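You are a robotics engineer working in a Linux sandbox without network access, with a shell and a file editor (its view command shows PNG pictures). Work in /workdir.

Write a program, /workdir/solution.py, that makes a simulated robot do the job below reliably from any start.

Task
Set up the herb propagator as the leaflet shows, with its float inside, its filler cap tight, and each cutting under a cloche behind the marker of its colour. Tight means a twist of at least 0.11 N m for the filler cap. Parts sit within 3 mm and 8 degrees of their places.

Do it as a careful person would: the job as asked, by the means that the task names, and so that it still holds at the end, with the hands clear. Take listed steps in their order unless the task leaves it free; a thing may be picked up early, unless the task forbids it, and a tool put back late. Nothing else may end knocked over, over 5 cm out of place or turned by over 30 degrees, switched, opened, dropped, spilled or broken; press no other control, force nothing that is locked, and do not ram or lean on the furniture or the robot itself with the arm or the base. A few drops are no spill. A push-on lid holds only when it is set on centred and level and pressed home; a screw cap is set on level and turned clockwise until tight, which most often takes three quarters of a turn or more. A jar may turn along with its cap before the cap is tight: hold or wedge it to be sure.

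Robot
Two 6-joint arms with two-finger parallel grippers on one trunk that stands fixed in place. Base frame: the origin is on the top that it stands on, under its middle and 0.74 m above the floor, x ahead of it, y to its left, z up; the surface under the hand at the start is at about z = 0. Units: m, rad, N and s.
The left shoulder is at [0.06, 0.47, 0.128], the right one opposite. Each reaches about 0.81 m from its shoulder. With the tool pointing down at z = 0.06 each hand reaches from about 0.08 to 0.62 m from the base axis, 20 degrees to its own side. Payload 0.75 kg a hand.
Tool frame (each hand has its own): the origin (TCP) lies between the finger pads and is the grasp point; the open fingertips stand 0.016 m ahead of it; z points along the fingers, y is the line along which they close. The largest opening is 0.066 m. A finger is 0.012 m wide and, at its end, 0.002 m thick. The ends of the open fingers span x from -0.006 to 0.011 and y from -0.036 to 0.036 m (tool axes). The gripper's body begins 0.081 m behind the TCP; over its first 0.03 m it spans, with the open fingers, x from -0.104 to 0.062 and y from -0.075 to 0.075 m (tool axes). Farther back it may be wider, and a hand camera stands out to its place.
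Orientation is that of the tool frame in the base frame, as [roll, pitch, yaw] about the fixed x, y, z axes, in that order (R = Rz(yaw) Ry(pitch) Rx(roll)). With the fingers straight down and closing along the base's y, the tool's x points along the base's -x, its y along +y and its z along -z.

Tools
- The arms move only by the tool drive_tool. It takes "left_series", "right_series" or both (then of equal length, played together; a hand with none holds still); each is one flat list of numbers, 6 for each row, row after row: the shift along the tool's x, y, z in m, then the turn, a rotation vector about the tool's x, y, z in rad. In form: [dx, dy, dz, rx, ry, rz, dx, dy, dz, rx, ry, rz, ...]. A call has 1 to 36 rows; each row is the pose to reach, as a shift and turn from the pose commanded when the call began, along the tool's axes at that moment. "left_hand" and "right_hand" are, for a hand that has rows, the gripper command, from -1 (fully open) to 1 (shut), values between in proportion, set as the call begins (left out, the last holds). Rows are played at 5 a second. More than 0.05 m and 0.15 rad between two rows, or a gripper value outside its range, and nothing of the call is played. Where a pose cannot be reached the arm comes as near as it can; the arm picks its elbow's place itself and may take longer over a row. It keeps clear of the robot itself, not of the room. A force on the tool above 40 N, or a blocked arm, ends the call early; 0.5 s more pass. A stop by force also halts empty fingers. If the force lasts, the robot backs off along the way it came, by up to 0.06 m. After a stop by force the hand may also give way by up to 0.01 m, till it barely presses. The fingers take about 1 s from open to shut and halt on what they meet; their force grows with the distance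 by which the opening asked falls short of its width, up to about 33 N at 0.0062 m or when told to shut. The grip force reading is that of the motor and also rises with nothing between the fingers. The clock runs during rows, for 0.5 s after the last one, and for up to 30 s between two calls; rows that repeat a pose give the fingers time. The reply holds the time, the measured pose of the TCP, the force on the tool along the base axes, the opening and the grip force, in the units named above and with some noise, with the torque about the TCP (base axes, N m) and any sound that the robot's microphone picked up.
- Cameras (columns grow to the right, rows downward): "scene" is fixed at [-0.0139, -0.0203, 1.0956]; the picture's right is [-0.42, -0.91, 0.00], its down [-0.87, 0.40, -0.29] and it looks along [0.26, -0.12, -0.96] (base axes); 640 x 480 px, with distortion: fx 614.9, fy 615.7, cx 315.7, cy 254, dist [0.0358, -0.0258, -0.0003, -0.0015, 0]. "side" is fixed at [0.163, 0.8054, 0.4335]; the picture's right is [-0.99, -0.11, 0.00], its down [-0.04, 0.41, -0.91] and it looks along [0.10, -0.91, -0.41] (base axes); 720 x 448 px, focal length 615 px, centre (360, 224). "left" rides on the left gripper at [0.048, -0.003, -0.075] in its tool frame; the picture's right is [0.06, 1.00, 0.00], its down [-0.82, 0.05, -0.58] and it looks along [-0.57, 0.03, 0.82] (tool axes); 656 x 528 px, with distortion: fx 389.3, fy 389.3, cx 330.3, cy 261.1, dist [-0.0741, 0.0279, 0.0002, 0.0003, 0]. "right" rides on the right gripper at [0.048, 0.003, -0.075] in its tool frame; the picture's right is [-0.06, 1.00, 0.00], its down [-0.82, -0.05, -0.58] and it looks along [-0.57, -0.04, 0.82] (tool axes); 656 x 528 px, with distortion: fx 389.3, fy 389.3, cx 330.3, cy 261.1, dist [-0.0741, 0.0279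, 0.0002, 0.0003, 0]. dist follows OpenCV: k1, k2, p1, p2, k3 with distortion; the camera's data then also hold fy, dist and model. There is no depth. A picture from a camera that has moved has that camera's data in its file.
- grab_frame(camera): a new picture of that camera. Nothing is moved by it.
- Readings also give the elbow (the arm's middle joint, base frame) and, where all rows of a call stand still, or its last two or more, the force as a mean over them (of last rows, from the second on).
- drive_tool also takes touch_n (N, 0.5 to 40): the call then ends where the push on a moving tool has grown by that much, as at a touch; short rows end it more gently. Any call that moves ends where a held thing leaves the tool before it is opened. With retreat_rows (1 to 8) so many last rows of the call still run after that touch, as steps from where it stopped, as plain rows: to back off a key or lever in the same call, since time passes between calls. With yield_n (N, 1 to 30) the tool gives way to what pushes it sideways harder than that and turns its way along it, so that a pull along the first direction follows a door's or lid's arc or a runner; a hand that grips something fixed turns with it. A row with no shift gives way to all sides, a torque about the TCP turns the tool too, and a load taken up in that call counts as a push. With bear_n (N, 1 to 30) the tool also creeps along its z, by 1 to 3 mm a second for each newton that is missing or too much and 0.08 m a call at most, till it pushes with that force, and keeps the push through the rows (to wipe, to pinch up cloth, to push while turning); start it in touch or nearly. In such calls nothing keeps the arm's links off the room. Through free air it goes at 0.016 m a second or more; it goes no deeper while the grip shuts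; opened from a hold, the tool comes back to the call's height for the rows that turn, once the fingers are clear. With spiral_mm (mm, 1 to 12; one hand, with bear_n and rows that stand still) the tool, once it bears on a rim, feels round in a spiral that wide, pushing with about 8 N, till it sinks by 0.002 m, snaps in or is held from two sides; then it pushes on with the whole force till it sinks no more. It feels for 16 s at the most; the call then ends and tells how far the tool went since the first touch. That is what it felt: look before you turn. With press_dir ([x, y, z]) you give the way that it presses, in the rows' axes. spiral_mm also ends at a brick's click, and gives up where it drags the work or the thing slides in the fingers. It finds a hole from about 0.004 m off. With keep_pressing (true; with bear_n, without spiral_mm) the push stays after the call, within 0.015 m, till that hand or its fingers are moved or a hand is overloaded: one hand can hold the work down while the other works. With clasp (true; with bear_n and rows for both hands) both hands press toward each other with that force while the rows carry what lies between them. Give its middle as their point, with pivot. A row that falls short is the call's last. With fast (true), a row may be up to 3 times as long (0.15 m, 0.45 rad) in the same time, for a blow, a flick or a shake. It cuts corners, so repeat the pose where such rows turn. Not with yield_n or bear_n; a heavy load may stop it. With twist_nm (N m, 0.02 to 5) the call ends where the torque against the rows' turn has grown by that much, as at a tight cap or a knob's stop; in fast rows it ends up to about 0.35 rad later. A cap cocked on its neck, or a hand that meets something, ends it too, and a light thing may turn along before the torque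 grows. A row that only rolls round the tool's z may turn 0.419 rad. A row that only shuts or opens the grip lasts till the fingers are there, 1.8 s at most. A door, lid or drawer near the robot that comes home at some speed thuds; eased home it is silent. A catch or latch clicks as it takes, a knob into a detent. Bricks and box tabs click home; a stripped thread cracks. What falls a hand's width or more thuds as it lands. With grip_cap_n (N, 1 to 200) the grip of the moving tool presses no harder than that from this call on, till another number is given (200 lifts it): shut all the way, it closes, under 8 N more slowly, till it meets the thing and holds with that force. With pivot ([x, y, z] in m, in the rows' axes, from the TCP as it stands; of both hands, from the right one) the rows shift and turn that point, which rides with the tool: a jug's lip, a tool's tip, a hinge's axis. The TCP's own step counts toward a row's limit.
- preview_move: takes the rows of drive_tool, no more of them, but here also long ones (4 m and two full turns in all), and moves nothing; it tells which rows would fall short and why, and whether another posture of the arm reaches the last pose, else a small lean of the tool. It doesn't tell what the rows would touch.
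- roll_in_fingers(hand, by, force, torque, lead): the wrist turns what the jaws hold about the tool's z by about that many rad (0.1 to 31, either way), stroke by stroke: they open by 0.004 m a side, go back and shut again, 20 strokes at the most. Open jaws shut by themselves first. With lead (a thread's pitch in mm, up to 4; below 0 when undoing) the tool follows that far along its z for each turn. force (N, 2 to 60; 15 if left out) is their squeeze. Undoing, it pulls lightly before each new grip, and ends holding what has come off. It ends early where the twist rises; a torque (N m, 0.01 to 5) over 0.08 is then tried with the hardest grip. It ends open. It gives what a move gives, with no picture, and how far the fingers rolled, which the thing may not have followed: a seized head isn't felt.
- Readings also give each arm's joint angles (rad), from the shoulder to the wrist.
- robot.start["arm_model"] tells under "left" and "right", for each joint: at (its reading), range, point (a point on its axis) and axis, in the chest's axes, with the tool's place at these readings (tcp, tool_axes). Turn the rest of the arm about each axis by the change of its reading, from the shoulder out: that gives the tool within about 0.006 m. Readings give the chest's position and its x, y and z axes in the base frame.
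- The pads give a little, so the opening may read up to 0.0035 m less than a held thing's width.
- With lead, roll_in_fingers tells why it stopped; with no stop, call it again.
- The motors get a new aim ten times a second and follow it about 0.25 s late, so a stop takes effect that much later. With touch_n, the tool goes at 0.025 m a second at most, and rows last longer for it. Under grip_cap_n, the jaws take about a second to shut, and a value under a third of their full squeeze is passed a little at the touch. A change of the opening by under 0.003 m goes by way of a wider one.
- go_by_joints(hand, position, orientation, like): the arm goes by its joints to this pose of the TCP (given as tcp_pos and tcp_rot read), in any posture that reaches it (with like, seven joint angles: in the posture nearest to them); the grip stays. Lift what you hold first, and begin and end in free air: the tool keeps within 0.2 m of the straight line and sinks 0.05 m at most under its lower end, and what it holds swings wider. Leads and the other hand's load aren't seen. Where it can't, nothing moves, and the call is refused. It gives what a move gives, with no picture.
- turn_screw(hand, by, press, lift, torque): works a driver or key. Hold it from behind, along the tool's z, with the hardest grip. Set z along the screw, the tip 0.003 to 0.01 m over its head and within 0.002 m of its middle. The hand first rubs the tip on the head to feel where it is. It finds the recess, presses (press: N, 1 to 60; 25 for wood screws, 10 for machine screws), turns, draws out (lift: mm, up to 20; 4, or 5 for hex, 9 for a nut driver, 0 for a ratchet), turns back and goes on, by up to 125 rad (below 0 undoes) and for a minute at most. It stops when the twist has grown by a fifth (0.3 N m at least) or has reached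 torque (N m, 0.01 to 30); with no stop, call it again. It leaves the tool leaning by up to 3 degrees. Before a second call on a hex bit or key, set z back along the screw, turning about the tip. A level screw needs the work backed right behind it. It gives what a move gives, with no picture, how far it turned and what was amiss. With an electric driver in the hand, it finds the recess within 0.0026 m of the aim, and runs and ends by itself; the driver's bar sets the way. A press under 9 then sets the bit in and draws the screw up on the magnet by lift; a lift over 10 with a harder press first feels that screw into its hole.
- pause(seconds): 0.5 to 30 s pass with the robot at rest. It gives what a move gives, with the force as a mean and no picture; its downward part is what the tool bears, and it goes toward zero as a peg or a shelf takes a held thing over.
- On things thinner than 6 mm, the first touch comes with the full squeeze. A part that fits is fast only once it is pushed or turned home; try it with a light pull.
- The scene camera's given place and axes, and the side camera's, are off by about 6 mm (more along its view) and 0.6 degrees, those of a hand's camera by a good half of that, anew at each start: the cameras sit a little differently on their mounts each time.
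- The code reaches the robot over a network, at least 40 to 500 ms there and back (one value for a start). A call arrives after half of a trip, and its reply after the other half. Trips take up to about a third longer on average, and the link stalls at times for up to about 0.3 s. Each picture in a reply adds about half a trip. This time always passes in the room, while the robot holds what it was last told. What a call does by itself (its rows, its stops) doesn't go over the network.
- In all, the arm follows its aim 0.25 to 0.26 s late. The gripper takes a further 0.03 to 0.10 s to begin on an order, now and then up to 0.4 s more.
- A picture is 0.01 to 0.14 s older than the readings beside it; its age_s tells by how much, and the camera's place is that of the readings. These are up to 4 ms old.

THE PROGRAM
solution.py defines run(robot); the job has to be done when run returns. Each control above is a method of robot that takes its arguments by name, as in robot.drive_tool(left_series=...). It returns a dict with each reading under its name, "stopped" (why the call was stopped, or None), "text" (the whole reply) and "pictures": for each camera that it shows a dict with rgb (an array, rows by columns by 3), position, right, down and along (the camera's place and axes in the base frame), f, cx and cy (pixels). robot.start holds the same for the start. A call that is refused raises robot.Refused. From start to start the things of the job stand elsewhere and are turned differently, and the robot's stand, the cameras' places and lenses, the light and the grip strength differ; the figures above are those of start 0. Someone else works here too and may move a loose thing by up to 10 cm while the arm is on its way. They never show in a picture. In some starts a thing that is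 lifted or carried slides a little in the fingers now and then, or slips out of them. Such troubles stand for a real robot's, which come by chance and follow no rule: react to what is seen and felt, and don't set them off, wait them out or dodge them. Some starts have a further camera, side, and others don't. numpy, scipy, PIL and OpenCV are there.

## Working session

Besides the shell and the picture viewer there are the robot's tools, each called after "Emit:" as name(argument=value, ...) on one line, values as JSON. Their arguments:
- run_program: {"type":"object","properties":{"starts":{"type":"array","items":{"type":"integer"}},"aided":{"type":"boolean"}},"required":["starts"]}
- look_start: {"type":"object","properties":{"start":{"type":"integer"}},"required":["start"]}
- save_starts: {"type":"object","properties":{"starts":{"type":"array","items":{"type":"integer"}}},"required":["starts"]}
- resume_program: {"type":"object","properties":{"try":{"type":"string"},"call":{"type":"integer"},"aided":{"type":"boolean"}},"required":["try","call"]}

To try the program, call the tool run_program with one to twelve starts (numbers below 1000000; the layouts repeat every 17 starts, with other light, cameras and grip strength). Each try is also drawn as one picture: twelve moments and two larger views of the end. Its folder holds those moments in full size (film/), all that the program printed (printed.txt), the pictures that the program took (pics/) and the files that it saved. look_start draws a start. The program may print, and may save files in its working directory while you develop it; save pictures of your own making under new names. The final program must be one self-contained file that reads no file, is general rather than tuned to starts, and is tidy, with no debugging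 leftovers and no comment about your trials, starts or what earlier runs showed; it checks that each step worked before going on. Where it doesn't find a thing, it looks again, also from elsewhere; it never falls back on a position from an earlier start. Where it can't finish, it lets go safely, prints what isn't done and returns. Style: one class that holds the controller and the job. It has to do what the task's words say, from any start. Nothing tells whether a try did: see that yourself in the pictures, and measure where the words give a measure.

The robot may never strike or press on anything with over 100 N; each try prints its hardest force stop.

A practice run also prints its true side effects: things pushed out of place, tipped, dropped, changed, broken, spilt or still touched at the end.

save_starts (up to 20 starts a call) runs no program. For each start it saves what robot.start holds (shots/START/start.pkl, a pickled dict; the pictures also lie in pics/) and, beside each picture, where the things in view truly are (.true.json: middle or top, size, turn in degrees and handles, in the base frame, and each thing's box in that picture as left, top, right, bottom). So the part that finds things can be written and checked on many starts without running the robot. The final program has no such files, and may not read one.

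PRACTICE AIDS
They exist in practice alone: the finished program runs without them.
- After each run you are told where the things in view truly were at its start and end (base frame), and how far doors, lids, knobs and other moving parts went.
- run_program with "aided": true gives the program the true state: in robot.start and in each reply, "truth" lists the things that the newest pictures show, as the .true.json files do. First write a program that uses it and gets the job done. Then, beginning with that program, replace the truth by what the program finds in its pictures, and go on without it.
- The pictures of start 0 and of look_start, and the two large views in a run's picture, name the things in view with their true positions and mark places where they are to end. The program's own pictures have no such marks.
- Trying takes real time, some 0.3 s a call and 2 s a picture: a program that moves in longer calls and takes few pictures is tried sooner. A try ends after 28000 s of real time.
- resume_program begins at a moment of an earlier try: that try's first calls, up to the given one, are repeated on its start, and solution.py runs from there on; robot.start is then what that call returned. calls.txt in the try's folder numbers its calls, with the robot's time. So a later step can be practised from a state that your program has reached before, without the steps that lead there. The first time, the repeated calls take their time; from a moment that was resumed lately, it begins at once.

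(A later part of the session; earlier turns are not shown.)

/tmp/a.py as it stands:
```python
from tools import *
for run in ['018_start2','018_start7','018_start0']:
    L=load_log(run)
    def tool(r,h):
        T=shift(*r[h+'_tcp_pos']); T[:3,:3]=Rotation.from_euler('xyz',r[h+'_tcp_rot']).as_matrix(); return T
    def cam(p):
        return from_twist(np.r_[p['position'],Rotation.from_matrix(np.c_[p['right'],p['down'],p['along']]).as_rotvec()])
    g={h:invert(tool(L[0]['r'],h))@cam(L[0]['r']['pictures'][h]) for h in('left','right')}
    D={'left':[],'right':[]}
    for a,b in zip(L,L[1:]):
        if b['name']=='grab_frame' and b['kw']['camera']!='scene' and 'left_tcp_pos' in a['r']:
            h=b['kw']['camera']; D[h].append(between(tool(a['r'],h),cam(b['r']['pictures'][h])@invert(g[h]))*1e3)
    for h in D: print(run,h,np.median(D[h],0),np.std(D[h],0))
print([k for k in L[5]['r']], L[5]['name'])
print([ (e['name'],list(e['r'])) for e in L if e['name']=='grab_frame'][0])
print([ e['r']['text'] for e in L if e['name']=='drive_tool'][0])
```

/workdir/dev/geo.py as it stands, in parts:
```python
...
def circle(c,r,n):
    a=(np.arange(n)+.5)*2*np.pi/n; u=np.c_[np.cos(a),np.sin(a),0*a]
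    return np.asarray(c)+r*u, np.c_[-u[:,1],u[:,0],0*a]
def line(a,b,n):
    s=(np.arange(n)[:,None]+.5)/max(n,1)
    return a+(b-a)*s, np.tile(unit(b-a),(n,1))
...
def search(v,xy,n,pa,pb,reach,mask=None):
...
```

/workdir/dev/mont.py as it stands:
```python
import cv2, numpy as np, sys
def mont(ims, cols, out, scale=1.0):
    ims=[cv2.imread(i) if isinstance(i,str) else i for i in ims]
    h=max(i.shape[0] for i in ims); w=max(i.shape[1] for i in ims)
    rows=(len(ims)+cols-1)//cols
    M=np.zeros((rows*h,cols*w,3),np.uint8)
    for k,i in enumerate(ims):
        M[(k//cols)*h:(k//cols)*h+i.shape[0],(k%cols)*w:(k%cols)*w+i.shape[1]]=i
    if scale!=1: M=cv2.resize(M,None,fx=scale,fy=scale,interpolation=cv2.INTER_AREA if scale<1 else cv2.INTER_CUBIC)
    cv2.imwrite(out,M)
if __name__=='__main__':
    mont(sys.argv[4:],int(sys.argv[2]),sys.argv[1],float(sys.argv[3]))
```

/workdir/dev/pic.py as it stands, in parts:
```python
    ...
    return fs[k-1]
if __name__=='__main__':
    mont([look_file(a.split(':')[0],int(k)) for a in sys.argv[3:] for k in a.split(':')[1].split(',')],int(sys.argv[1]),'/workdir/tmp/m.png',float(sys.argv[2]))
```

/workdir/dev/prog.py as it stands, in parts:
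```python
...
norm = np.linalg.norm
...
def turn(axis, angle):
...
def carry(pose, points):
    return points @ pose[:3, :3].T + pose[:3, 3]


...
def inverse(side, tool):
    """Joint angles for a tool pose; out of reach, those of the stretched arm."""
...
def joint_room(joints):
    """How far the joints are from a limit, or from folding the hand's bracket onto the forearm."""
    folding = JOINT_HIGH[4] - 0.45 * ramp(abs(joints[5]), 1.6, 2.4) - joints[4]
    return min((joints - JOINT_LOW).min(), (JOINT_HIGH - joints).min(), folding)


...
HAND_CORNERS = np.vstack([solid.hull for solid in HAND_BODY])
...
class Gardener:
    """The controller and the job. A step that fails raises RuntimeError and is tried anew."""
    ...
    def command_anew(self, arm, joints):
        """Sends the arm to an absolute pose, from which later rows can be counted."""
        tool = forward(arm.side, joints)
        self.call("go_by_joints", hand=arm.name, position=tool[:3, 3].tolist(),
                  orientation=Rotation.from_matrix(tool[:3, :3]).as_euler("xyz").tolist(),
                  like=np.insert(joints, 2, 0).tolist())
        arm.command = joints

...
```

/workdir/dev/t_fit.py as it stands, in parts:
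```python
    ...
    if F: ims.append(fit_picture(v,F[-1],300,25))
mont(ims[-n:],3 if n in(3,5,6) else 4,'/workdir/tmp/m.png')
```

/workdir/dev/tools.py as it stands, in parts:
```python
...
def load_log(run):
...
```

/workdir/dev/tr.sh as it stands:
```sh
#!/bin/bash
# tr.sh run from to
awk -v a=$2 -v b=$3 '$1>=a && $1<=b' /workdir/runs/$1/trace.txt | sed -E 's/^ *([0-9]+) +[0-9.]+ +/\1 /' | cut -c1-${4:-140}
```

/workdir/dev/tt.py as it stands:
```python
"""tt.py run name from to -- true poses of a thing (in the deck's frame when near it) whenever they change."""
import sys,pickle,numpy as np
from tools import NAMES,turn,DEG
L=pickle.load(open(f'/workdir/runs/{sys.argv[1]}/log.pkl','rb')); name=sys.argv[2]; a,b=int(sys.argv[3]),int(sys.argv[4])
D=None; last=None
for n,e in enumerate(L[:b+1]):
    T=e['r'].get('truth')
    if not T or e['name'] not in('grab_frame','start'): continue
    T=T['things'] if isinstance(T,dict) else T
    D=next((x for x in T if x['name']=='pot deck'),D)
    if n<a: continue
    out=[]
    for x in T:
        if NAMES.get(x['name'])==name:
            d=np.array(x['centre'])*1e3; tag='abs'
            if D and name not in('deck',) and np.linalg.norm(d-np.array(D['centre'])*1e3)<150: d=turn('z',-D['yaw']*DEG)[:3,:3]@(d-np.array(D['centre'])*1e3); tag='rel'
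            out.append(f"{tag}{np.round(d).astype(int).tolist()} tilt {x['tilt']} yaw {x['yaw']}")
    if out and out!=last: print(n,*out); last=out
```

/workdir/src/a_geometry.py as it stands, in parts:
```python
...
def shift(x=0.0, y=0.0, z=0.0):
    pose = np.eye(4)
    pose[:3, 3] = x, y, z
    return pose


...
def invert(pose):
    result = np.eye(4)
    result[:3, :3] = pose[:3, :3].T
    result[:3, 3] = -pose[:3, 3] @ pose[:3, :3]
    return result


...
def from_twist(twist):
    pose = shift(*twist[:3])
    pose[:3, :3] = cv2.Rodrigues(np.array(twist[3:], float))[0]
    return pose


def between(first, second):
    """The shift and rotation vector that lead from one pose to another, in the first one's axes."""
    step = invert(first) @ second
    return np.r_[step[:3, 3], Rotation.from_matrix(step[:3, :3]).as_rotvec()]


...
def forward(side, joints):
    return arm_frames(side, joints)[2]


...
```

```bash
cd /workdir/dev && python - < /tmp/a.py
```

```text
018_start2 left [-0.105 -0.03  -0.103  1.221 -0.26   0.396] [0.199 0.185 0.21  1.141 1.191 0.785]
018_start2 right [-1.002  1.012 -0.104 -0.899 -0.111  0.503] [0.924 0.99  0.35  1.324 1.345 0.872]
018_start7 left [ 0.01  -0.001  0.005  0.07  -0.268 -0.18 ] [0.222 0.182 0.26  0.83  0.909 0.618]
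018_start7 right [ 0.733 -0.668 -0.181  0.154 -0.041  0.612] [0.588 0.95  0.41  1.017 1.21  0.744]
018_start0 left [-0.134 -0.286 -0.052  0.756  1.725  0.241] [0.254 0.209 0.299 0.785 0.875 0.675]
018_start0 right [ 0.822  0.274  0.083 -0.634  0.574 -0.8  ] [0.876 0.761 0.479 0.88  0.943 0.712]
['stopped', 'text', 'taken', 'truth', 'pictures'] grab_frame
('grab_frame', ['stopped', 'text', 'taken', 'truth', 'pictures'])
t: 23.4
left_tcp_pos: [0.3003, 0.5501, 0.2453]
left_tcp_rot: [-3.136, -0.016, 3.14]
left_force: [1.1, -0.2, 0.7]
left_ft_torque: [-0.02, 0.0, -0.02]
left_width: 0.0662
left_grasp_force: 0.1
left_joint angles: [-0.323, -0.337, 0.0, 1.861, 0.0, 1.635, -0.326]
left_elbow: [0.0206, 0.4548, 0.4323]
right_tcp_pos: [0.309, -0.0718, 0.2753]
right_tcp_rot: [3.14, 0.003, -0.698]
right_force: [-2.8, -5.1, -2.6]
right_ft_torque: [0.05, -0.05, -0.03]
right_width: 0.066
right_grasp_force: 0.0
right_joint angles: [1.011, 0.471, 0.0, 0.735, 0.003, 1.936, -1.433]
right_elbow: [0.1604, -0.3092, 0.3674]
right joints allow a turn about the tool's z of: [4.363, -1.571]
chest position: [-0.0002, 0.0001, 0.128]
chest axes: [[1.0, 0.0, 0.0], [0.0, 1.0, 0.0], [0.0, 0.0, 1.0]]
```

```bash
cd /workdir/dev && python - <<'EOF'
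from tools import *
def tool(r,h):
    T=shift(*r[h+'_tcp_pos']); T[:3,:3]=Rotation.from_euler('xyz',r[h+'_tcp_rot']).as_matrix(); return T
def cam(p):
    return from_twist(np.r_[p['position'],Rotation.from_matrix(np.c_[p['right'],p['down'],p['along']]).as_rotvec()])
for run in ['018_start2','018_start0']:
    L=load_log(run)
    g={h:invert(tool(L[0]['r'],h))@cam(L[0]['r']['pictures'][h]) for h in('left','right')}
    for n,(a,b) in enumerate(zip(L,L[1:])):
        if b['name']=='grab_frame' and b['kw']['camera']=='right' and 'left_tcp_pos' in a['r']:
            h='right'; T=tool(a['r'],h); C=cam(b['r']['pictures'][h])@invert(g[h]); F=forward(-1,np.delete(a['r']['right_joint angles'],2))
            if n<420 or n%3==0: print(run,n,(T[:3,3]*1e3).round(),'pic-read',((C-T)[:3,3]*1e3).round(1),'fk-read',((F-T)[:3,3]*1e3).round(1))
EOF
```

```text
018_start2 15 [ 340. -112.  202.] pic-read [-2.3  1.   0.3] fk-read [ 0.   0.  -0.5]
018_start2 17 [ 116. -156.  174.] pic-read [-3.2 -0.6  0.1] fk-read [0.2 0.5 0.4]
018_start2 19 [ 220. -188.  177.] pic-read [-0.6  0.9 -0. ] fk-read [ 0.4 -0.4 -0.4]
018_start2 21 [ 297. -162.  196.] pic-read [-0.3 -1.5 -0.1] fk-read [ 0.  -0.2  0.5]
018_start2 23 [ 529. -234.  176.] pic-read [ 0.2 -1.   0.1] fk-read [-0.1  0.3  0.3]
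018_start2 356 [341.  61. 223.] pic-read [-0.5 -1.  -0.7] fk-read [-0.1 -0.   0.4]
018_start2 358 [314.  34. 208.] pic-read [-2.1  0.5  0.6] fk-read [-0.3  0.1  0.1]
018_start2 360 [199. 106. 217.] pic-read [-2.1 -1.2 -0.9] fk-read [-0.7  0.3  0.5]
018_start2 362 [209.  70. 207.] pic-read [-0.7  0.8  1. ] fk-read [ 0.5 -0.   0.3]
018_start2 364 [ 507. -246.   90.] pic-read [ 0.  -0.2  1. ] fk-read [0.1 0.1 0.7]
018_start2 368 [ 528. -245.   68.] pic-read [-0.1 -0.2  1.1] fk-read [0.2 0.1 0.2]
018_start2 376 [ 544. -248.   76.] pic-read [-0.  -0.4  1. ] fk-read [ 0.  -0.2 -0.2]
018_start2 378 [294. 158. 138.] pic-read [-1.1  0.8  0.8] fk-read [ 0.2 -0.1  0.2]
018_start2 384 [296. 161. 129.] pic-read [-1.2  0.8  1.1] fk-read [-0.1 -0.   0.2]
018_start2 398 [276. 124. 126.] pic-read [-1.3  0.5  0.6] fk-read [ 0.3 -0.5 -0. ]
018_start2 546 [ 328. -211.   98.] pic-read [-1.8  0.9 -0.7] fk-read [-0.   0.4  0.1]
018_start2 549 [ 326. -235.   70.] pic-read [-1.9  0.5 -0.9] fk-read [ 0.4 -0.3  0.5]
018_start2 591 [217. 166. 127.] pic-read [-2.1 -1.3 -0.6] fk-read [-0.4  0.3 -0.2]
018_start2 597 [219. 167. 120.] pic-read [-1.8 -1.6 -1.1] fk-read [-0.5 -0.   0. ]
018_start2 633 [ 107. -123.  265.] pic-read [-0.  -0.7  0. ] fk-read [ 0.2  0.2 -0.3]
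018_start2 639 [ 192. -499.  264.] pic-read [-0.2 -0.1  0.1] fk-read [-0.3 -0.   0.1]
018_start2 654 [ 332. -309.   98.] pic-read [-1.8 -1.9 -0.2] fk-read [-0.   0.2  0.3]
018_start2 666 [ 333. -308.   62.] pic-read [-1.7 -2.   0.1] fk-read [-0.1  0.4 -0.1]
018_start2 672 [  97. -166.   59.] pic-read [-1.1  1.1  0.5] fk-read [-0.4 -0.4 -0.1]
018_start2 705 [ 211. -454.  265.] pic-read [-0.5 -1.5  0. ] fk-read [0.1 0.1 0. ]
018_start2 759 [ 288. -353.  266.] pic-read [-1.5  1.3  0.1] fk-read [-0.3 -0.   0. ]
018_start2 765 [ 194. -171.  266.] pic-read [-2.8 -0.3  0.3] fk-read [-0.  -0.1 -0.2]
018_start2 777 [309. -67. 267.] pic-read [-0.1  0.8 -0.2] fk-read [ 0.1 -0.3 -0. ]
018_start2 807 [ 230. -449.  264.] pic-read [-0.6 -1.7  0.1] fk-read [0.2 0.  0.4]
018_start2 831 [ 507. -300.  266.] pic-read [-2.3  0.5 -0.2] fk-read [ 0.1  0.2 -0.6]
018_start2 837 [ 397. -480.  265.] pic-read [-0.   0.  -0.1] fk-read [ 0.3 -0.2 -0.2]
018_start2 855 [ 288. -351.  265.] pic-read [-1.4  1.1  0.2] fk-read [-0.   0.4 -0. ]
018_start2 861 [ 197. -172.  265.] pic-read [-2.8 -0.1  0.4] fk-read [-0.3 -0.1  0.5]
018_start2 873 [306. -72. 271.] pic-read [ 0.   0.6 -0.1] fk-read [ 0.  -0.3  0.5]
018_start2 903 [ 228. -448.  265.] pic-read [-0.7 -1.8  0.3] fk-read [-0.1 -0.  -0.2]
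018_start2 927 [ 507. -300.  268.] pic-read [-2.6  0.8  0.5] fk-read [0.  0.1 0.5]
018_start2 933 [ 396. -482.  263.] pic-read [-0.1  0.2  0.2] fk-read [-0.4  0.3 -0.1]
018_start2 951 [ 289. -353.  264.] pic-read [-1.6  1.3 -0.1] fk-read [-0.   0.5 -0.1]
018_start2 957 [ 197. -171.  268.] pic-read [-2.8 -0.2  0.2] fk-read [-0.1 -0.4  0.1]
018_start2 969 [310. -71. 270.] pic-read [0.  0.5 0.2] fk-read [ 0.  -0.1 -0.1]
018_start2 999 [ 230. -448.  265.] pic-read [-0.7 -2.   0.3] fk-read [-0.1  0.1 -0. ]
018_start0 4 [309. -72. 275.] pic-read [ 1.  -2.1 -0.4] fk-read [-0.2 -0.2  0.3]
018_start0 10 [ 332. -282.  195.] pic-read [-0.2 -0.9 -0.1] fk-read [-0.2  0.2  0.1]
018_start0 12 [ 281. -305.  167.] pic-read [ 0.9  0.1 -0.4] fk-read [ 0.1 -0.1  0.1]
018_start0 14 [ 287. -283.  172.] pic-read [ 2.  -0.3  0. ] fk-read [-0.  -0.1  0.1]
018_start0 121 [270. -57. 250.] pic-read [ 0.2 -1.9 -0.1] fk-read [-0.  -0.4 -0.3]
018_start0 123 [ 313. -121.  218.] pic-read [1.1 0.4 0.4] fk-read [ 0.2  0.1 -0.1]
018_start0 125 [236. -26. 250.] pic-read [ 0.8  0.  -0.5] fk-read [0.2 0.  0.5]
018_start0 127 [212. -79. 235.] pic-read [-0.1 -0.6 -0.6] fk-read [-0.3  0.1 -0.4]
018_start0 129 [244. -77. 163.] pic-read [ 0.1 -1.1 -0.3] fk-read [-0.2 -0.1 -0.7]
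018_start0 131 [244. -76. 125.] pic-read [ 0.1 -1.3 -0.3] fk-read [ 0.5  0.1 -0. ]
018_start0 147 [245. -74. 158.] pic-read [ 0.  -1.   0.2] fk-read [ 0.1 -0.2 -0.1]
018_start0 149 [247. -87. 146.] pic-read [ 0.3 -1.2 -0.4] fk-read [ 0.2 -0.2 -0.4]
018_start0 151 [ 467. -322.  118.] pic-read [-0.  -0.7 -0.1] fk-read [ 0.  -0.3 -0.2]
018_start0 154 [ 466. -317.   85.] pic-read [-0.  -0.7 -0.3] fk-read [-0.   0.4  0.6]
018_start0 162 [ 462. -318.   86.] pic-read [-0.1 -0.8 -0.3] fk-read [0.3 0.2 0.2]
018_start0 164 [188. -45. 139.] pic-read [ 0.4 -2.1 -0.2] fk-read [-0.4 -0.4 -0.7]
018_start0 169 [188. -45. 126.] pic-read [ 0.4 -1.8 -0.5] fk-read [ 0.4 -0.1  0.1]
018_start0 185 [189. -46. 145.] pic-read [ 0.4 -1.9 -0.4] fk-read [-0.1  0.1 -0.4]
018_start0 187 [159. -19. 127.] pic-read [ 1.3 -2.1  0.3] fk-read [-0.  -0.3 -0. ]
018_start0 189 [  64. -251.   74.] pic-read [ 0.6 -0.2 -0.6] fk-read [-0.1 -0.2 -0.2]
018_start0 193 [  92. -251.   50.] pic-read [ 0.8 -0.6 -0.7] fk-read [-0.3  0.1 -0.1]
018_start0 204 [ 112. -252.   60.] pic-read [ 0.4 -0.  -0.4] fk-read [ 0.1 -0.6 -0.2]
018_start0 206 [253. -14. 140.] pic-read [ 2.  -1.8  0. ] fk-read [ 0.  -0.1 -0.4]
018_start0 211 [253. -13. 126.] pic-read [ 1.4 -2.   0.2] fk-read [-0.3 -0.3 -0.1]
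018_start0 229 [222.  -5. 134.] pic-read [ 1.7 -2.   1. ] fk-read [-0.1  0.2  0.9]
018_start0 231 [277. -11. 136.] pic-read [ 1.6 -2.  -0.3] fk-read [ 0.2 -0.4 -0.6]
018_start0 234 [ 216. -582.   77.] pic-read [ 1.7 -0.2  0.3] fk-read [ 0.5 -0.2  0.2]
018_start0 237 [ 216. -557.   49.] pic-read [1.8 0.1 0.3] fk-read [ 0.  -0.2  0.1]
018_start0 247 [ 216. -543.   59.] pic-read [1.5 0.2 0.8] fk-read [0.  0.1 0.1]
018_start0 250 [317.  20. 141.] pic-read [ 0.6  0.  -0.8] fk-read [ 0.2 -0.   0.5]
018_start0 256 [320.  20. 128.] pic-read [ 0.1 -0.9 -1.5] fk-read [-0.   0.   0.5]
018_start0 269 [279.  13. 130.] pic-read [ 0.6 -0.4 -0.5] fk-read [-0.  -0.  -0.2]
018_start0 271 [327.  15. 139.] pic-read [-0.4 -0.2 -0. ] fk-read [-0.1  0.2 -0.3]
018_start0 273 [ 339. -261.  113.] pic-read [-0.3 -0.9 -0.3] fk-read [ 0.  -0.3 -0.1]
018_start0 275 [ 337. -260.   75.] pic-read [-0.6 -0.9 -0.9] fk-read [-0.2 -0.1  0.1]
018_start0 284 [ 335. -260.   79.] pic-read [-0.3 -0.9 -0.1] fk-read [ 0.  -0.  -0.2]
018_start0 286 [253. -14. 142.] pic-read [-0.2 -1.1 -0.3] fk-read [-0.4  0.   0.2]
018_start0 292 [256. -12. 128.] pic-read [ 0.1 -1.5 -0.2] fk-read [-0.3  0.2  0.1]
018_start0 305 [258. -10. 155.] pic-read [-0.4 -1.4  0.1] fk-read [0.2 0.2 0.6]
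018_start0 307 [285. -64. 151.] pic-read [1.  0.5 0.3] fk-read [ 0.2 -0.1  0.1]
018_start0 309 [ 337. -425.  111.] pic-read [-0.2 -0.1 -0.1] fk-read [-0.1 -0.1  0.1]
018_start0 311 [ 337. -420.   76.] pic-read [-0.1 -0.  -1.1] fk-read [-0.5 -0.3 -0.5]
018_start0 320 [ 335. -422.   78.] pic-read [ 0.2 -0.3 -0.2] fk-read [-0.   0.1  0. ]
018_start0 322 [187. -46. 140.] pic-read [-0.1 -1.1 -0.5] fk-read [ 0.   0.  -0.5]
018_start0 327 [188. -44. 127.] pic-read [-0.4 -1.3 -0.3] fk-read [ 0.1 -0.3  0. ]
018_start0 339 [188. -44. 154.] pic-read [-0.  -1.5 -0.3] fk-read [-0.3  0.4 -0.1]
018_start0 341 [180. -67. 168.] pic-read [ 0.2 -1.1  0.2] fk-read [-0.1  0.3 -0.5]
018_start0 343 [ 320. -330.   83.] pic-read [0.6 0.2 0.4] fk-read [-0.2 -0.1 -0.3]
018_start0 347 [ 303. -318.   54.] pic-read [0.6 0.1 0.6] fk-read [-0.1  0.3  0.1]
018_start0 357 [ 288. -309.   63.] pic-read [0.7 0.2 0.5] fk-read [-0.1  0.1  0.1]
018_start0 359 [ 404. -572.   68.] pic-read [1.1 0.5 0.2] fk-read [-0.1 -0.1  0.5]
018_start0 362 [ 407. -568.   54.] pic-read [1.3 0.5 0.2] fk-read [0.5 0.3 0. ]
018_start0 378 [ 389. -544.  163.] pic-read [ 1.4  0.6 -0.4] fk-read [0.  0.2 0.1]
018_start0 380 [ 376. -517.   63.] pic-read [ 1.5 -0.1 -0.7] fk-read [ 0.  -0.   0.3]
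018_start0 383 [ 390. -541.   40.] pic-read [ 1.8 -0.5 -0.5] fk-read [0.1 0.1 0.5]
018_start0 394 [ 398. -557.   53.] pic-read [ 1.4  0.1 -0. ] fk-read [-0.1  0.2  0. ]
018_start0 396 [327.   8. 141.] pic-read [1.6 0.3 0.7] fk-read [0.1 0.  0.2]
018_start0 402 [326.  10. 124.] pic-read [1.7 0.2 0.2] fk-read [ 0.3 -0.   0.3]
018_start0 414 [330.   9. 133.] pic-read [1.4 0.1 0.7] fk-read [-0.3 -0.   0.3]
018_start0 417 [330.  10. 127.] pic-read [1.7 0.4 0.4] fk-read [ 0.2  0.3 -0.3]
018_start0 435 [339.   1. 172.] pic-read [ 0.8 -1.5 -0.1] fk-read [ 0.2  0.  -0.1]
018_start0 591 [ 241. -265.   82.] pic-read [ 0.4 -0.2 -0.7] fk-read [-0.2 -0.1 -0.1]
018_start0 606 [351. -35. 141.] pic-read [ 0.5 -1.6 -0.4] fk-read [ 0.4 -0.1  0.7]
018_start0 624 [ 234. -342.  116.] pic-read [ 0.1 -0.1 -0.4] fk-read [-0.4  0.1  0. ]
018_start0 639 [ 244. -344.   85.] pic-read [-0.1 -0.4 -0.1] fk-read [0.4 0.3 0.6]
018_start0 654 [ 215. -102.  150.] pic-read [ 0.3 -1.8 -0.4] fk-read [0.1 0.1 0.2]
018_start0 666 [ 220. -114.  176.] pic-read [ 0.8 -2.1  0.3] fk-read [-0.3  0.1  0.1]
018_start0 672 [ 205. -157.  146.] pic-read [ 1.9 -0.3  0.3] fk-read [0.5 0.1 0.7]
018_start0 684 [ 244. -419.   85.] pic-read [-0.2 -0.3 -0.3] fk-read [-0.5 -0.1 -0. ]
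018_start0 690 [283. -69. 140.] pic-read [ 0.8 -1.3  0.3] fk-read [-0.  -0.3  0. ]
018_start0 705 [ 222. -114.  176.] pic-read [ 0.3 -2.  -0.3] fk-read [-0.1 -0.3  0.1]
018_start0 720 [ 218. -105.  146.] pic-read [ 0.6 -2.  -0. ] fk-read [-0.3 -0.1 -0. ]
018_start0 744 [ 233. -104.  168.] pic-read [ 1.5 -1.9 -0.3] fk-read [-0.3  0.   0.2]
018_start0 750 [305.  -2. 206.] pic-read [-0.2 -0.5 -0.3] fk-read [-0.1  0.1  0.3]
018_start0 756 [370. -41. 175.] pic-read [ 1.3 -1.5 -0.4] fk-read [0.1 0.5 0.6]
```

```bash
cd /workdir/dev && python - <<'EOF'
from tools import *
def tool(r,h):
    T=shift(*r[h+'_tcp_pos']); T[:3,:3]=Rotation.from_euler('xyz',r[h+'_tcp_rot']).as_matrix(); return T
def cam(p):
    return from_twist(np.r_[p['position'],Rotation.from_matrix(np.c_[p['right'],p['down'],p['along']]).as_rotvec()])
for run in ['018_start2','018_start0','018_start7']:
    L=load_log(run)
    R=[e for e in L if e['name']=='drive_tool']
    D=[between(tool(a['r'],'right'),tool(b['r'],'right'))*1e3 for a,b in zip(R,R[1:]) if 'right_series' not in b['kw'] and 'right_series' not in a['kw']]
    print('idle noise',np.std(D,0)/2**.5)
    for h in('left','right'):
        P=[(tool(a['r'],h),cam(b['r']['pictures'][h])) for a,b in zip(L,L[1:]) if b['name']=='grab_frame' and b['kw']['camera']==h and 'left_tcp_pos' in a['r']]
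        A=np.vstack([np.c_[np.eye(3),T[:3,:3]] for T,C in P]); y=np.concatenate([(C-T)[:3,3] for T,C in P]); x=np.linalg.lstsq(A,y,rcond=None)[0]
        M=Rotation.from_matrix([T[:3,:3].T@C[:3,:3] for T,C in P]); 
        print(run,h,'d,mount',x*1e3,'res',np.std((y-A@x).reshape(-1,3),0)*1e3,'rot',np.std((M.mean().inv()*M).as_rotvec(),0)*1e3)
print({k:v for k,v in L[5]['r']['pictures']['right'].items()} if 'right' in L[5]['r']['pictures'] else L[5]['r']['pictures'])
EOF
```

```text
idle noise [0.06  0.029 0.043 0.208 0.26  0.2  ]
018_start2 left d,mount [  0.16   -0.058   0.123  47.984  -2.856 -74.692] res [0.179 0.164 0.213] rot [1.183 1.072 0.887]
018_start2 right d,mount [ -1.252  -0.342   0.15   47.944   2.827 -74.649] res [0.158 0.18  0.178] rot [1.344 1.298 0.91 ]
idle noise [0.039 0.028 0.083 0.184 0.337 0.179]
018_start0 left d,mount [ -0.064   0.167   0.199  47.904  -2.863 -74.639] res [0.207 0.189 0.305] rot [0.86  0.786 0.692]
018_start0 right d,mount [  0.933  -0.908   0.176  47.95    2.844 -74.637] res [0.184 0.204 0.296] rot [0.956 0.806 0.78 ]
idle noise [0.048 0.03  0.037 0.138 0.224 0.101]
018_start7 left d,mount [ -0.166   0.079   0.163  47.936  -2.863 -74.674] res [0.171 0.164 0.256] rot [0.894 0.82  0.653]
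018_start7 right d,mount [  1.117  -0.183   0.081  47.932   2.866 -74.723] res [0.214 0.213 0.379] rot [1.212 0.875 0.904]
{'left': {'position': array([0.399, 0.436, 0.353]), 'right': array([ 0.836,  0.549, -0.001]), 'down': array([ 0.45 , -0.684,  0.574]), 'along': array([ 0.314, -0.48 , -0.819]), 'f': 389.3, 'cx': 330.3, 'cy': 261.1, 'fy': 389.3, 'dist': array([-0.074,  0.028,  0.   ,  0.   ,  0.   ]), 'model': 'radial', 'age_s': 0.033, 'file': '/workdir/runs/018_start7/pics/006_left.png'}}
```

```bash
cd /workdir && dev/tr.sh 018_start3 100 170 125 | grep -v "step.*" ; dev/tr.sh 018_start3 128 136 125;  dev/tr.sh 018_start3 154 158 125; cd dev;  python tt.py 018_start3 cap 100 200
```

```text
100 look#29 left  deck:0.94/s0/e0.44 chg[-0.3 0.1 0.1] tilt0.1 ERR[-0.4 1.6 -0.3]0
101 travel l [309 56 222] w65.4
102 look#30 left  deck:0.99/s1/e0.85 chg[-0.2 -0.0 -0.0] tilt0.2 ERR[-0.6 1.6 -0.4]0
102 VERIFY deck True [0.2 -0.6 68.2] rot [-0.0 -0.2 -0.1]
102 == SNAP put the cap in cpu 28
102 PLAN cap left (0, -10, 0) 0.1 seat [280 320 14]
104 travel l [286 329 85] w40.5
105 look#31 left  cap:1.00/s0/e1.00 chg[0.1 -0.0 -0.1] tilt0.6 ERR[-1.8 2.5 -1.7]1
109 look#32 left  cap:1.00/s0/e1.00 chg[-0.0 -0.1 0.1] tilt0.6 ERR[-1.8 2.5 -1.6]1
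115 advance left -1.6
116 fingers 0.0 -> 28.6 g17
118 look#33 left  cap:0.94/s0/e0.65 chg[-0.3 -0.2 0.3] tilt0.7 ERR[-1.7 2.3 -1.1]1
119 travel l [297 -10 128] w28.6
120 look#34 left  deck:0.97/s0/e0.30 cap:0.83/s0/e0.67 chg[-0.1 0.2 0.0] tilt0.3 ERR[-0.7 1.4 -0.1]0
122 look#35 left  deck:0.97/s0/e0.27 cap:0.91/s0/e0.65 chg[0.3 -0.1 -0.5] tilt0.1 ERR[-0.1 1.6 -0.7]0
126 advance left 1.1
127 fingers 38.6 -> 38.7 g0
129 look#36 left  deck:0.93/s2/e0.45 cap:1.00/s0/e1.00 chg[0.1 -0.1 -0.1] tilt0.4 ERR[-0.3 1.7 -1.1]0
130 travel l [244 -14 135] w65.5
131 look#37 left  deck:1.00/s4/e0.44 cap:0.98/s0/e1.00 chg[-0.0 0.1 0.2] tilt0.4 ERR[-0.3 1.9 -0.9]0
131 VERIFY cap True [-37.3 -33.7 14.1] rot [0.8 0.0 157.6]
131 == SNAP tighten the cap cpu 30
132 travel l [299 551 246] w65.5
133 travel r [353 -70 247] w66.2
134 look#38 right  deck:0.92/s4/e0.74 chg[0.1 0.1 0.2] tilt0.2 ERR[-0.2 2.2 -0.1]0
135 travel r [275 -96 234] w66.2
136 look#39 right  deck:0.92/s9/e0.64 chg[-0.2 -0.3 0.0] tilt0.2 ERR[-0.4 2.0 -0.1]0
137 travel r [378 -91 240] w66.2
138 look#40 right  deck:0.92/s4/e0.76 chg[0.1 0.0 0.1] tilt0.2 ERR[-0.4 2.0 -0.0]0
139 travel r [315 -148 217] w66.2
140 look#41 right  deck:0.95/s7/e0.78 chg[-0.0 0.1 0.0] tilt0.2 ERR[-0.4 2.2 -0.0]0
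141 travel r [298 -12 163] w40.1
142 look#42 right  deck:0.96/s0/e0.37 cap:0.98/s0/e1.00 chg[-0.1 0.0 0.1] tilt0.6 ERR[-0.6 2.0 -0.6]1
146 look#43 right  deck:0.91/s1/e0.30 cap:1.00/s1/e1.00 chg[-0.1 0.1 0.1] tilt0.8 ERR[-0.6 2.0 -0.5]1
153 advance left -0.1
154 ! roll_in_fingers None [] 4.608
158 ! roll_in_fingers the force on the tool changed by as much as was asked; the commanded pose is now the measured one [] 1.
161 look#44 right  deck:0.09/s0/e0.43X deck:0.15/s2/e0.45X cap:0.30/s1/e1.00X cap:1.00/s3/e0.78 chg[7.3 0.1 0.6] tilt2.0 ERR[
162 travel r [301 -22 146] w66.0
163 look#45 right  deck:0.08/s0/e0.36X deck:0.16/s1/e0.40X cap:1.00/s0/e0.85 chg[0.2 0.1 -0.6] tilt1.5 ERR[-1.1 2.2 0.2]1
163 VERIFY cap False [-38.1 -26.5 12.1] rot [1.8 1.4 157.6]
163 TROUBLE Setback: the cap doesn't sit right.
163 == SNAP put the cap in cpu 34
163 PLAN cap right (0, 0, 0) 0.0 seat [306 -11 87]
164 travel r [306 -12 160] w39.9
165 look#46 right  deck:0.12/s0/e0.36X deck:0.10/s0/e0.37X cap:1.00/s0/e0.93 chg[0.0 0.1 -0.0] tilt2.0 ERR[-1.0 2.3 0.2]2
167 look#47 right  deck:0.13/s0/e0.33X deck:0.13/s0/e0.33X cap:1.00/s0/e0.92 chg[-0.1 -0.0 -0.0] tilt2.4 ERR[-1.1 2.3 0.1]2
128 step l z156.4 miss [-0.3 1.9 -2.8] 0.2 F [0.0 -0.8 -1.4] w38.7 g0
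129 look#36 left  deck:0.93/s2/e0.45 cap:1.00/s0/e1.00 chg[0.1 -0.1 -0.1] tilt0.4 ERR[-0.3 1.7 -1.1]0
130 travel l [244 -14 135] w65.5
131 look#37 left  deck:1.00/s4/e0.44 cap:0.98/s0/e1.00 chg[-0.0 0.1 0.2] tilt0.4 ERR[-0.3 1.9 -0.9]0
131 VERIFY cap True [-37.3 -33.7 14.1] rot [0.8 0.0 157.6]
131 == SNAP tighten the cap cpu 30
132 travel l [299 551 246] w65.5
133 travel r [353 -70 247] w66.2
134 look#38 right  deck:0.92/s4/e0.74 chg[0.1 0.1 0.2] tilt0.2 ERR[-0.2 2.2 -0.1]0
135 travel r [275 -96 234] w66.2
136 look#39 right  deck:0.92/s9/e0.64 chg[-0.2 -0.3 0.0] tilt0.2 ERR[-0.4 2.0 -0.1]0
154 ! roll_in_fingers None [] 4.608
156 step r z98.6 miss [-1.3 -0.7 -1.2] 0.5 F [1.2 4.1 0.4] w44.8 g0
157 step r z98.7 miss [0.8 0.1 -1.1] 0.3 F [0.0 0.8 -1.0] w44.8 g0
158 ! roll_in_fingers the force on the tool changed by as much as was asked; the commanded pose is now the measured one [] 1.
100 abs[282, 317, 16] tilt 0 yaw -90.0
118 abs[281, 317, 44] tilt 0 yaw -90.0
120 rel[-38, -34, 45] tilt 0 yaw -25.0
122 rel[-38, -34, 32] tilt 0 yaw -24.0
129 rel[-37, -34, 18] tilt 0 yaw -25.0
161 rel[-37, -35, 15] tilt 0 yaw 29.0
177 rel[-37, -35, 16] tilt 1 yaw 29.0
179 rel[-38, -34, 14] tilt 3 yaw 15.0
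181 rel[-39, -33, 12] tilt 7 yaw 15.0
187 rel[-39, -33, 13] tilt 4 yaw 14.0
190 rel[-39, -34, 13] tilt 4 yaw 14.0
197 rel[-39, -34, 12] tilt 5 yaw 13.0
200 rel[-38, -34, 12] tilt 6 yaw 14.0
```

```bash
cd /workdir && dev/tr.sh 018_start16 82 92 145; cd dev;  python tt.py 018_start16 deck 70 110; python - <<'EOF'
import pickle
L=pickle.load(open('/workdir/runs/018_start16/log.pkl','rb'))
for n in (85,87): print(L[n]['r']['t'],len(L[n]['kw'].get('left_series',[]))/6,[l for l in L[n]['r']['text'].split('\n') if not l.startswith(('left_','right_','chest'))])
L=pickle.load(open('/workdir/runs/018_start3/log.pkl','rb'))
print(L[158]['r']['text'])
EOF
```

```text
82 step l z49.9 miss [-1.2 -0.8 -0.8] 0.4 F [0.7 -0.8 1.8] w20.9 g0
83 step l z48.3 miss [-0.0 -0.0 0.1] 0.2 F [0.1 -0.9 1.3] w20.9 g0
83 advance left 0.1
84 fingers 0.0 -> 11.1 g33
85 step l z75.2 miss [-0.8 0.1 -3.1] 0.7 F [1.0 -0.6 -3.3] w11.1 g33
86 look#28 left  deck:0.93/s1/e0.34 chg[0.2 0.0 0.1] tilt0.2 ERR[-5.6 -0.3 -0.5]-1
87 ! drive_tool stopped in row 9 (left hand): the held thing left the tool; the commanded pose is now the measured one [] 
87 TROUBLE Setback: the left arm was stopped: stopped in row 9 (left hand): the held thing left the tool; the commanded pose is now the measured 
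87 == SNAP put the deck in cpu 29
88 step l z239.8 miss [-2.3 0.2 6.5] 1.1 F [0.8 -0.1 -2.3] w0.0 g26
89 travel l [290 550 253] w0.0
90 look#29 scene  deck:0.98/s1/e1.00
91 travel l [402 366 289] w66.0
92 look#30 left  deck:0.99/s1/e0.84 chg[-0.0 -0.7 2.5] tilt0.2 ERR[-5.0 0.1 -1.3]0
92 PLAN deck left (0, 0, 180) 0.2 seat [415 316 39]
75 abs[404, 322, 34] tilt 0 yaw -91.0
86 abs[404, 323, 60] tilt 1 yaw -91.0
90 abs[420, 316, 34] tilt 0 yaw -92.0
141.2 3.0 ['t: 141.2', "left joints allow a turn about the tool's z of: [4.887, -1.047]"]
144.5 16.0 ['t: 144.5', "left joints allow a turn about the tool's z of: [4.712, -1.222]", 'stopped in row 9 (left hand): the held thing left the tool; the commanded pose is now the measured one']
t: 307.3
left_tcp_pos: [0.2969, 0.5487, 0.2493]
left_tcp_rot: [-3.134, -0.003, -3.141]
left_force: [0.8, -0.4, 1.1]
left_ft_torque: [-0.04, 0.04, -0.03]
left_width: 0.0655
left_grasp_force: 0.1
left_joint angles: [-0.325, -0.356, 0.0, 1.864, 0.005, 1.641, -0.325]
left_elbow: [0.0163, 0.4565, 0.4262]
right_tcp_pos: [0.3018, -0.0121, 0.1006]
right_tcp_rot: [-3.122, 0.049, -2.658]
right_force: [-2.4, -3.6, -0.3]
right_ft_torque: [0.06, -0.02, 0.03]
right_width: 0.066
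right_grasp_force: 0.1
right_joint angles: [1.103, 0.586, 0.0, 1.136, -0.045, 1.391, 0.627]
right_elbow: [0.1565, -0.2777, 0.3459]
chest position: [0.0, 0.0001, 0.1282]
chest axes: [[1.0, 0.0, 0.0], [0.0, 1.0, 0.0], [0.0, 0.0, 1.0]]
stopped: the force on the tool changed by as much as was asked; the commanded pose is now the measured one
fingers rolled: 1.047
strokes: 1
```

```bash
cd /workdir && cat > solution.py <<'EOF'
import sys,pickle; sys.path.insert(0,'/workdir/dev')
from prog import *
def run(robot):
    g=Gardener(robot); rng=np.random.default_rng(0); out=[]
    for arm in g.arms: g.command_anew(arm,arm.home)
    while len(out)<1500:
        arm=g.arms[rng.integers(2)]
        p=[rng.uniform(-0.02,0.33),rng.uniform(-0.2,0.7)*arm.side,rng.uniform(0.02,0.3)]
        tool=shift(*p)@turn('z',rng.uniform(0,2*np.pi))@turn('y',np.pi+rng.uniform(-1.05,1.05))
        q=inverse(arm.side,tool)
        if joint_room(q)<0.0 or carry(tool,HAND_CORNERS)[:,2].min()<0.005: continue
        try: r=robot.preview_move(**{arm.name+'_series':between(forward(arm.side,arm.home),tool).tolist()})
        except robot.Refused as e: r={'text':'REFUSED '+str(e)}
        out.append((arm.side,tool,q,{k:v for k,v in r.items() if k!='pictures'}))
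    pickle.dump(out,open('probe.pkl','wb'))
EOF
```

```text
(no output)
```

Emit:
run_program(starts=[1], aided=true)

```text
start 1: the program ran to its end; ended at 320 s after 1502 calls; force stops 0; side effects: none; picture: runs/019_start1/film.png
truly, at the start (base frame, m): stoneware trough middle [0.205, -0.01, 0.031], turned 10.0 degrees; level float middle [0.162, 0.342, 0.048], turned -86.0 degrees; pot deck middle [0.342, 0.268, 0.034], turned -86.0 degrees; net pot middle [0.511, -0.354, 0.024], turned -77.0 degrees; basil cutting middle [0.263, -0.347, 0.047], turned -96.0 degrees; basil marker middle [0.182, -0.258, 0.034], turned -96.0 degrees; cloche middle [0.197, 0.271, 0.051], turned -86.0 degrees; net pot middle [0.224, -0.467, 0.024], turned -137.0 degrees; sage cutting middle [0.28, -0.188, 0.047], turned -96.0 degrees; sage marker middle [0.174, -0.333, 0.034], turned -96.0 degrees; cloche middle [0.163, 0.176, 0.051], turned -86.0 degrees; net pot middle [0.418, -0.479, 0.024], turned -137.0 degrees; oregano cutting middle [0.271, -0.267, 0.047], turned -96.0 degrees; oregano marker middle [0.19, -0.184, 0.034], turned -96.0 degrees; cloche middle [0.25, 0.187, 0.051], turned -86.0 degrees; filler cap middle [0.222, 0.346, 0.016], turned -86.0 degrees
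truly, at the end (base frame, m): stoneware trough middle [0.205, -0.01, 0.031], turned 10.0 degrees; level float middle [0.162, 0.342, 0.048], turned -86.0 degrees; pot deck middle [0.342, 0.268, 0.034], turned -86.0 degrees; net pot middle [0.511, -0.354, 0.024], turned -77.0 degrees; basil cutting middle [0.263, -0.347, 0.047], turned -96.0 degrees; basil marker middle [0.182, -0.258, 0.034], turned -96.0 degrees; cloche middle [0.197, 0.271, 0.051], turned -86.0 degrees; net pot middle [0.224, -0.467, 0.024], turned -137.0 degrees; sage cutting middle [0.28, -0.188, 0.047], turned -96.0 degrees; sage marker middle [0.174, -0.333, 0.034], turned -96.0 degrees; cloche middle [0.163, 0.176, 0.051], turned -86.0 degrees; net pot middle [0.418, -0.479, 0.024], turned -137.0 degrees; oregano cutting middle [0.271, -0.267, 0.047], turned -96.0 degrees; oregano marker middle [0.19, -0.184, 0.034], turned -96.0 degrees; cloche middle [0.25, 0.187, 0.051], turned -86.0 degrees; filler cap middle [0.222, 0.346, 0.016], turned -86.0 degrees
```

```bash
cd /workdir/dev && python - <<'EOF'
from tools import *
import re,collections
P=pickle.load(open('../runs/019_start1/probe.pkl','rb'))
C=collections.Counter(re.sub(r'-?[\d.]+','#',p[3]['text'])[:330] for p in P)
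for k,v in C.most_common(12): print(v,repr(k))
print([p[3] for p in P if 'body' in p[3]['text']][0])
EOF
```

```text
1112 'every row is in reach'
93 'left hand would fall short: row # (row #: joint # at its end (# is at the shoulder); short by # m and # rad; another posture of the arm reaches the last pose)'
76 'right hand would fall short: row # (row #: joint # at its end (# is at the shoulder); short by # m and # rad; another posture of the arm reaches the last pose)'
53 "right hand would fall short: row # (row #: the arm would meet the robot's body; short by # m and # rad; no clear posture reaches the last pose from here)"
47 "left hand would fall short: row # (row #: the arm would meet the robot's body; short by # m and # rad; no clear posture reaches the last pose from here)"
33 "right hand would fall short: row # (row #: the arm would meet the robot's body; short by # m and # rad; no clear posture reaches the last pose from here; it does with the tool turned by [#, #, #] rad about the base axes)"
31 "left hand would fall short: row # (row #: the arm would meet the robot's body; short by # m and # rad; no clear posture reaches the last pose from here; it does with the tool turned by [#, #, #] rad about the base axes)"
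17 "left hand would fall short: row # (row #: the arm would meet the robot's body; short by # m and # rad; another posture of the arm reaches the last pose)"
14 "right hand would fall short: row # (row #: the arm would meet the robot's body; short by # m and # rad; another posture of the arm reaches the last pose)"
7 'left hand would fall short: row # (row #: joint # at its end (# is at the shoulder); short by # m and # rad; no clear posture reaches the last pose from here)'
5 "right hand would fall short: row # (row #: the arm can't take that pose from this posture; short by # m and # rad; another posture of the arm reaches the last pose)"
5 'left hand would fall short: row # (row #: joint # at its end (# is at the shoulder); short by # m and # rad; no clear posture reaches the last pose from here; it does with the tool turned by [#, #, #] rad about the base axes)'
{'stopped': None, 'text': "right hand would fall short: row 1 (row 1: the arm would meet the robot's body; short by 0.031 m and 0.052 rad; no clear posture reaches the last pose from here)", 'right hand would fall short': "row 1 (row 1: the arm would meet the robot's body; short by 0.031 m and 0.052 rad; no clear posture reaches the last pose from here)", 'truth': [{'name': 'stoneware trough', 'centre': [0.205, -0.01, 0.031], 'size': [0.236, 0.118, 0.062], 'yaw': 10.0, 'tilt': 0, 'foot_top_z': [0.0, 0.062]}, {'name': 'level float', 'centre': [0.162, 0.342, 0.048], 'size': [0.028, 0.028, 0.08], 'yaw': -86.0, 'tilt': 0, 'foot_top_z': [0.008, 0.088]}, {'name': 'pot deck', 'centre': [0.342, 0.268, 0.034], 'size': [0.236, 0.118, 0.033], 'yaw': -86.0, 'tilt': 0, 'foot_top_z': [0.017, 0.05]}, {'name': 'net pot', 'centre': [0.511, -0.354, 0.024], 'size': [0.049, 0.049, 0.048], 'yaw': -77.0, 'tilt': 0, 'foot_top_z': [0.0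, 0.048]}, {'name': 'basil cutting', 'centre': [0.263, -0.347, 0.047], 'size': [0.039, 0.039, 0.074], 'yaw': -96.0, 'tilt': 0, 'foot_top_z': [0.01, 0.084]}, {'name': 'basil marker', 'centre': [0.182, -0.258, 0.034], 'size': [0.038, 0.004, 0.052], 'yaw': -96.0, 'tilt': 0, 'foot_top_z': [0.008, 0.06]}, {'name': 'cloche', 'centre': [0.197, 0.271, 0.051], 'size': [0.058, 0.058, 0.086], 'yaw': -86.0, 'tilt': 0, 'foot_top_z': [0.008, 0.094]}, {'name': 'net pot', 'centre': [0.224, -0.467, 0.024], 'size': [0.049, 0.049, 0.048], 'yaw': -137.0, 'tilt': 0, 'foot_top_z': [0.0, 0.048]}, {'name': 'sage cutting', 'centre': [0.28, -0.188, 0.047], 'size': [0.039, 0.039, 0.074], 'yaw': -96.0, 'tilt': 0, 'foot_top_z': [0.01, 0.084]}, {'name': 'sage marker', 'centre': [0.174, -0.333, 0.034], 'size': [0.038, 0.004, 0.052], 'yaw': -96.0, 'tilt': 0, 'foot_top_z': [0.008, 0.06]}, {'name': 'cloche', 'centre': [0.163, 0.176, 0.051], 'size': [0.058, 0.058, 0.086], 'yaw': -86.0, 'tilt': 0, 'foot_top_z': [0.008, 0.094]}, {'name': 'net pot', 'centre': [0.418, -0.479, 0.024], 'size': [0.049, 0.049, 0.048], 'yaw': -137.0, 'tilt': 0, 'foot_top_z': [0.0, 0.048]}, {'name': 'oregano cutting', 'centre': [0.271, -0.267, 0.047], 'size': [0.039, 0.039, 0.074], 'yaw': -96.0, 'tilt': 0, 'foot_top_z': [0.01, 0.084]}, {'name': 'oregano marker', 'centre': [0.19, -0.184, 0.034], 'size': [0.038, 0.004, 0.052], 'yaw': -96.0, 'tilt': 0, 'foot_top_z': [0.008, 0.06]}, {'name': 'cloche', 'centre': [0.25, 0.187, 0.051], 'size': [0.058, 0.058, 0.086], 'yaw': -86.0, 'tilt': 0, 'foot_top_z': [0.008, 0.094]}, {'name': 'filler cap', 'centre': [0.222, 0.346, 0.016], 'size': [0.03, 0.03, 0.015], 'yaw': -86.0, 'tilt': 0, 'foot_top_z': [0.008, 0.023]}]}
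```

```bash
cd /workdir/dev && cat > t_body.py <<'EOF'
from tools import *
import re
P=pickle.load(open('../runs/019_start1/probe.pkl','rb'))
S=[]
for side,tool,q,r in P:
    t=r['text']
    if 'every row' in t: S.append((side,tool,q,0,0))
    elif 'body' in t: S.append((side,tool,q,1 if 'no clear' in t else 2,float(re.search(r'short by ([\d.]+)',t).group(1))))
def plot(pts,lab,title,xr,yr):
    im=np.full((420,460,3),255,np.uint8)
    f=lambda x,y:(int((x-xr[0])/(xr[1]-xr[0])*460),int(420-(y-yr[0])/(yr[1]-yr[0])*420))
    for v in np.arange(-1,1,.1):
        cv2.line(im,f(v,-1),f(v,1),(200,200,200)); cv2.line(im,f(-1,v),f(1,v),(200,200,200)); cv2.putText(im,'%.1f'%v,(f(v,0)[0],415),0,.35,(0,0,0)); cv2.putText(im,'%.1f'%v,(0,f(0,v)[1]),0,.35,(0,0,0))
    for p,l in zip(pts,lab): cv2.circle(im,f(*p),2,[(0,160,0),(0,0,255),(255,0,0)][l],-1)
    cv2.putText(im,title,(30,15),0,.5,(0,0,0)); return im
if __name__=='__main__':
    ims=[]
    for z in (0,-.1,-.2):
        Q=np.array([carry(s[1],np.array([0,0,z]))*(1,s[0],1) for s in S]); lab=[s[3] for s in S]
        ims.append(plot(Q[:,[1,0]],lab,f'y,x at {z}',(-.2,.8),(-.3,.6)))
    for z in (0,-.1,-.2):
        Q=np.array([carry(s[1],np.array([0,0,z]))*(1,s[0],1) for s in S]); k=np.array([s[1][1,3]*s[0]>.2 for s in S])
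        ims.append(plot(np.c_[norm(Q[k,:2]-(.06,.47),axis=1),Q[k,2]],np.array(lab)[k],f'r,z at {z}',(0,.5),(0,.5)))
    mont(ims,3,'/workdir/tmp/m.png',1)
EOF
python t_body.py
```

```text
(no output)
```

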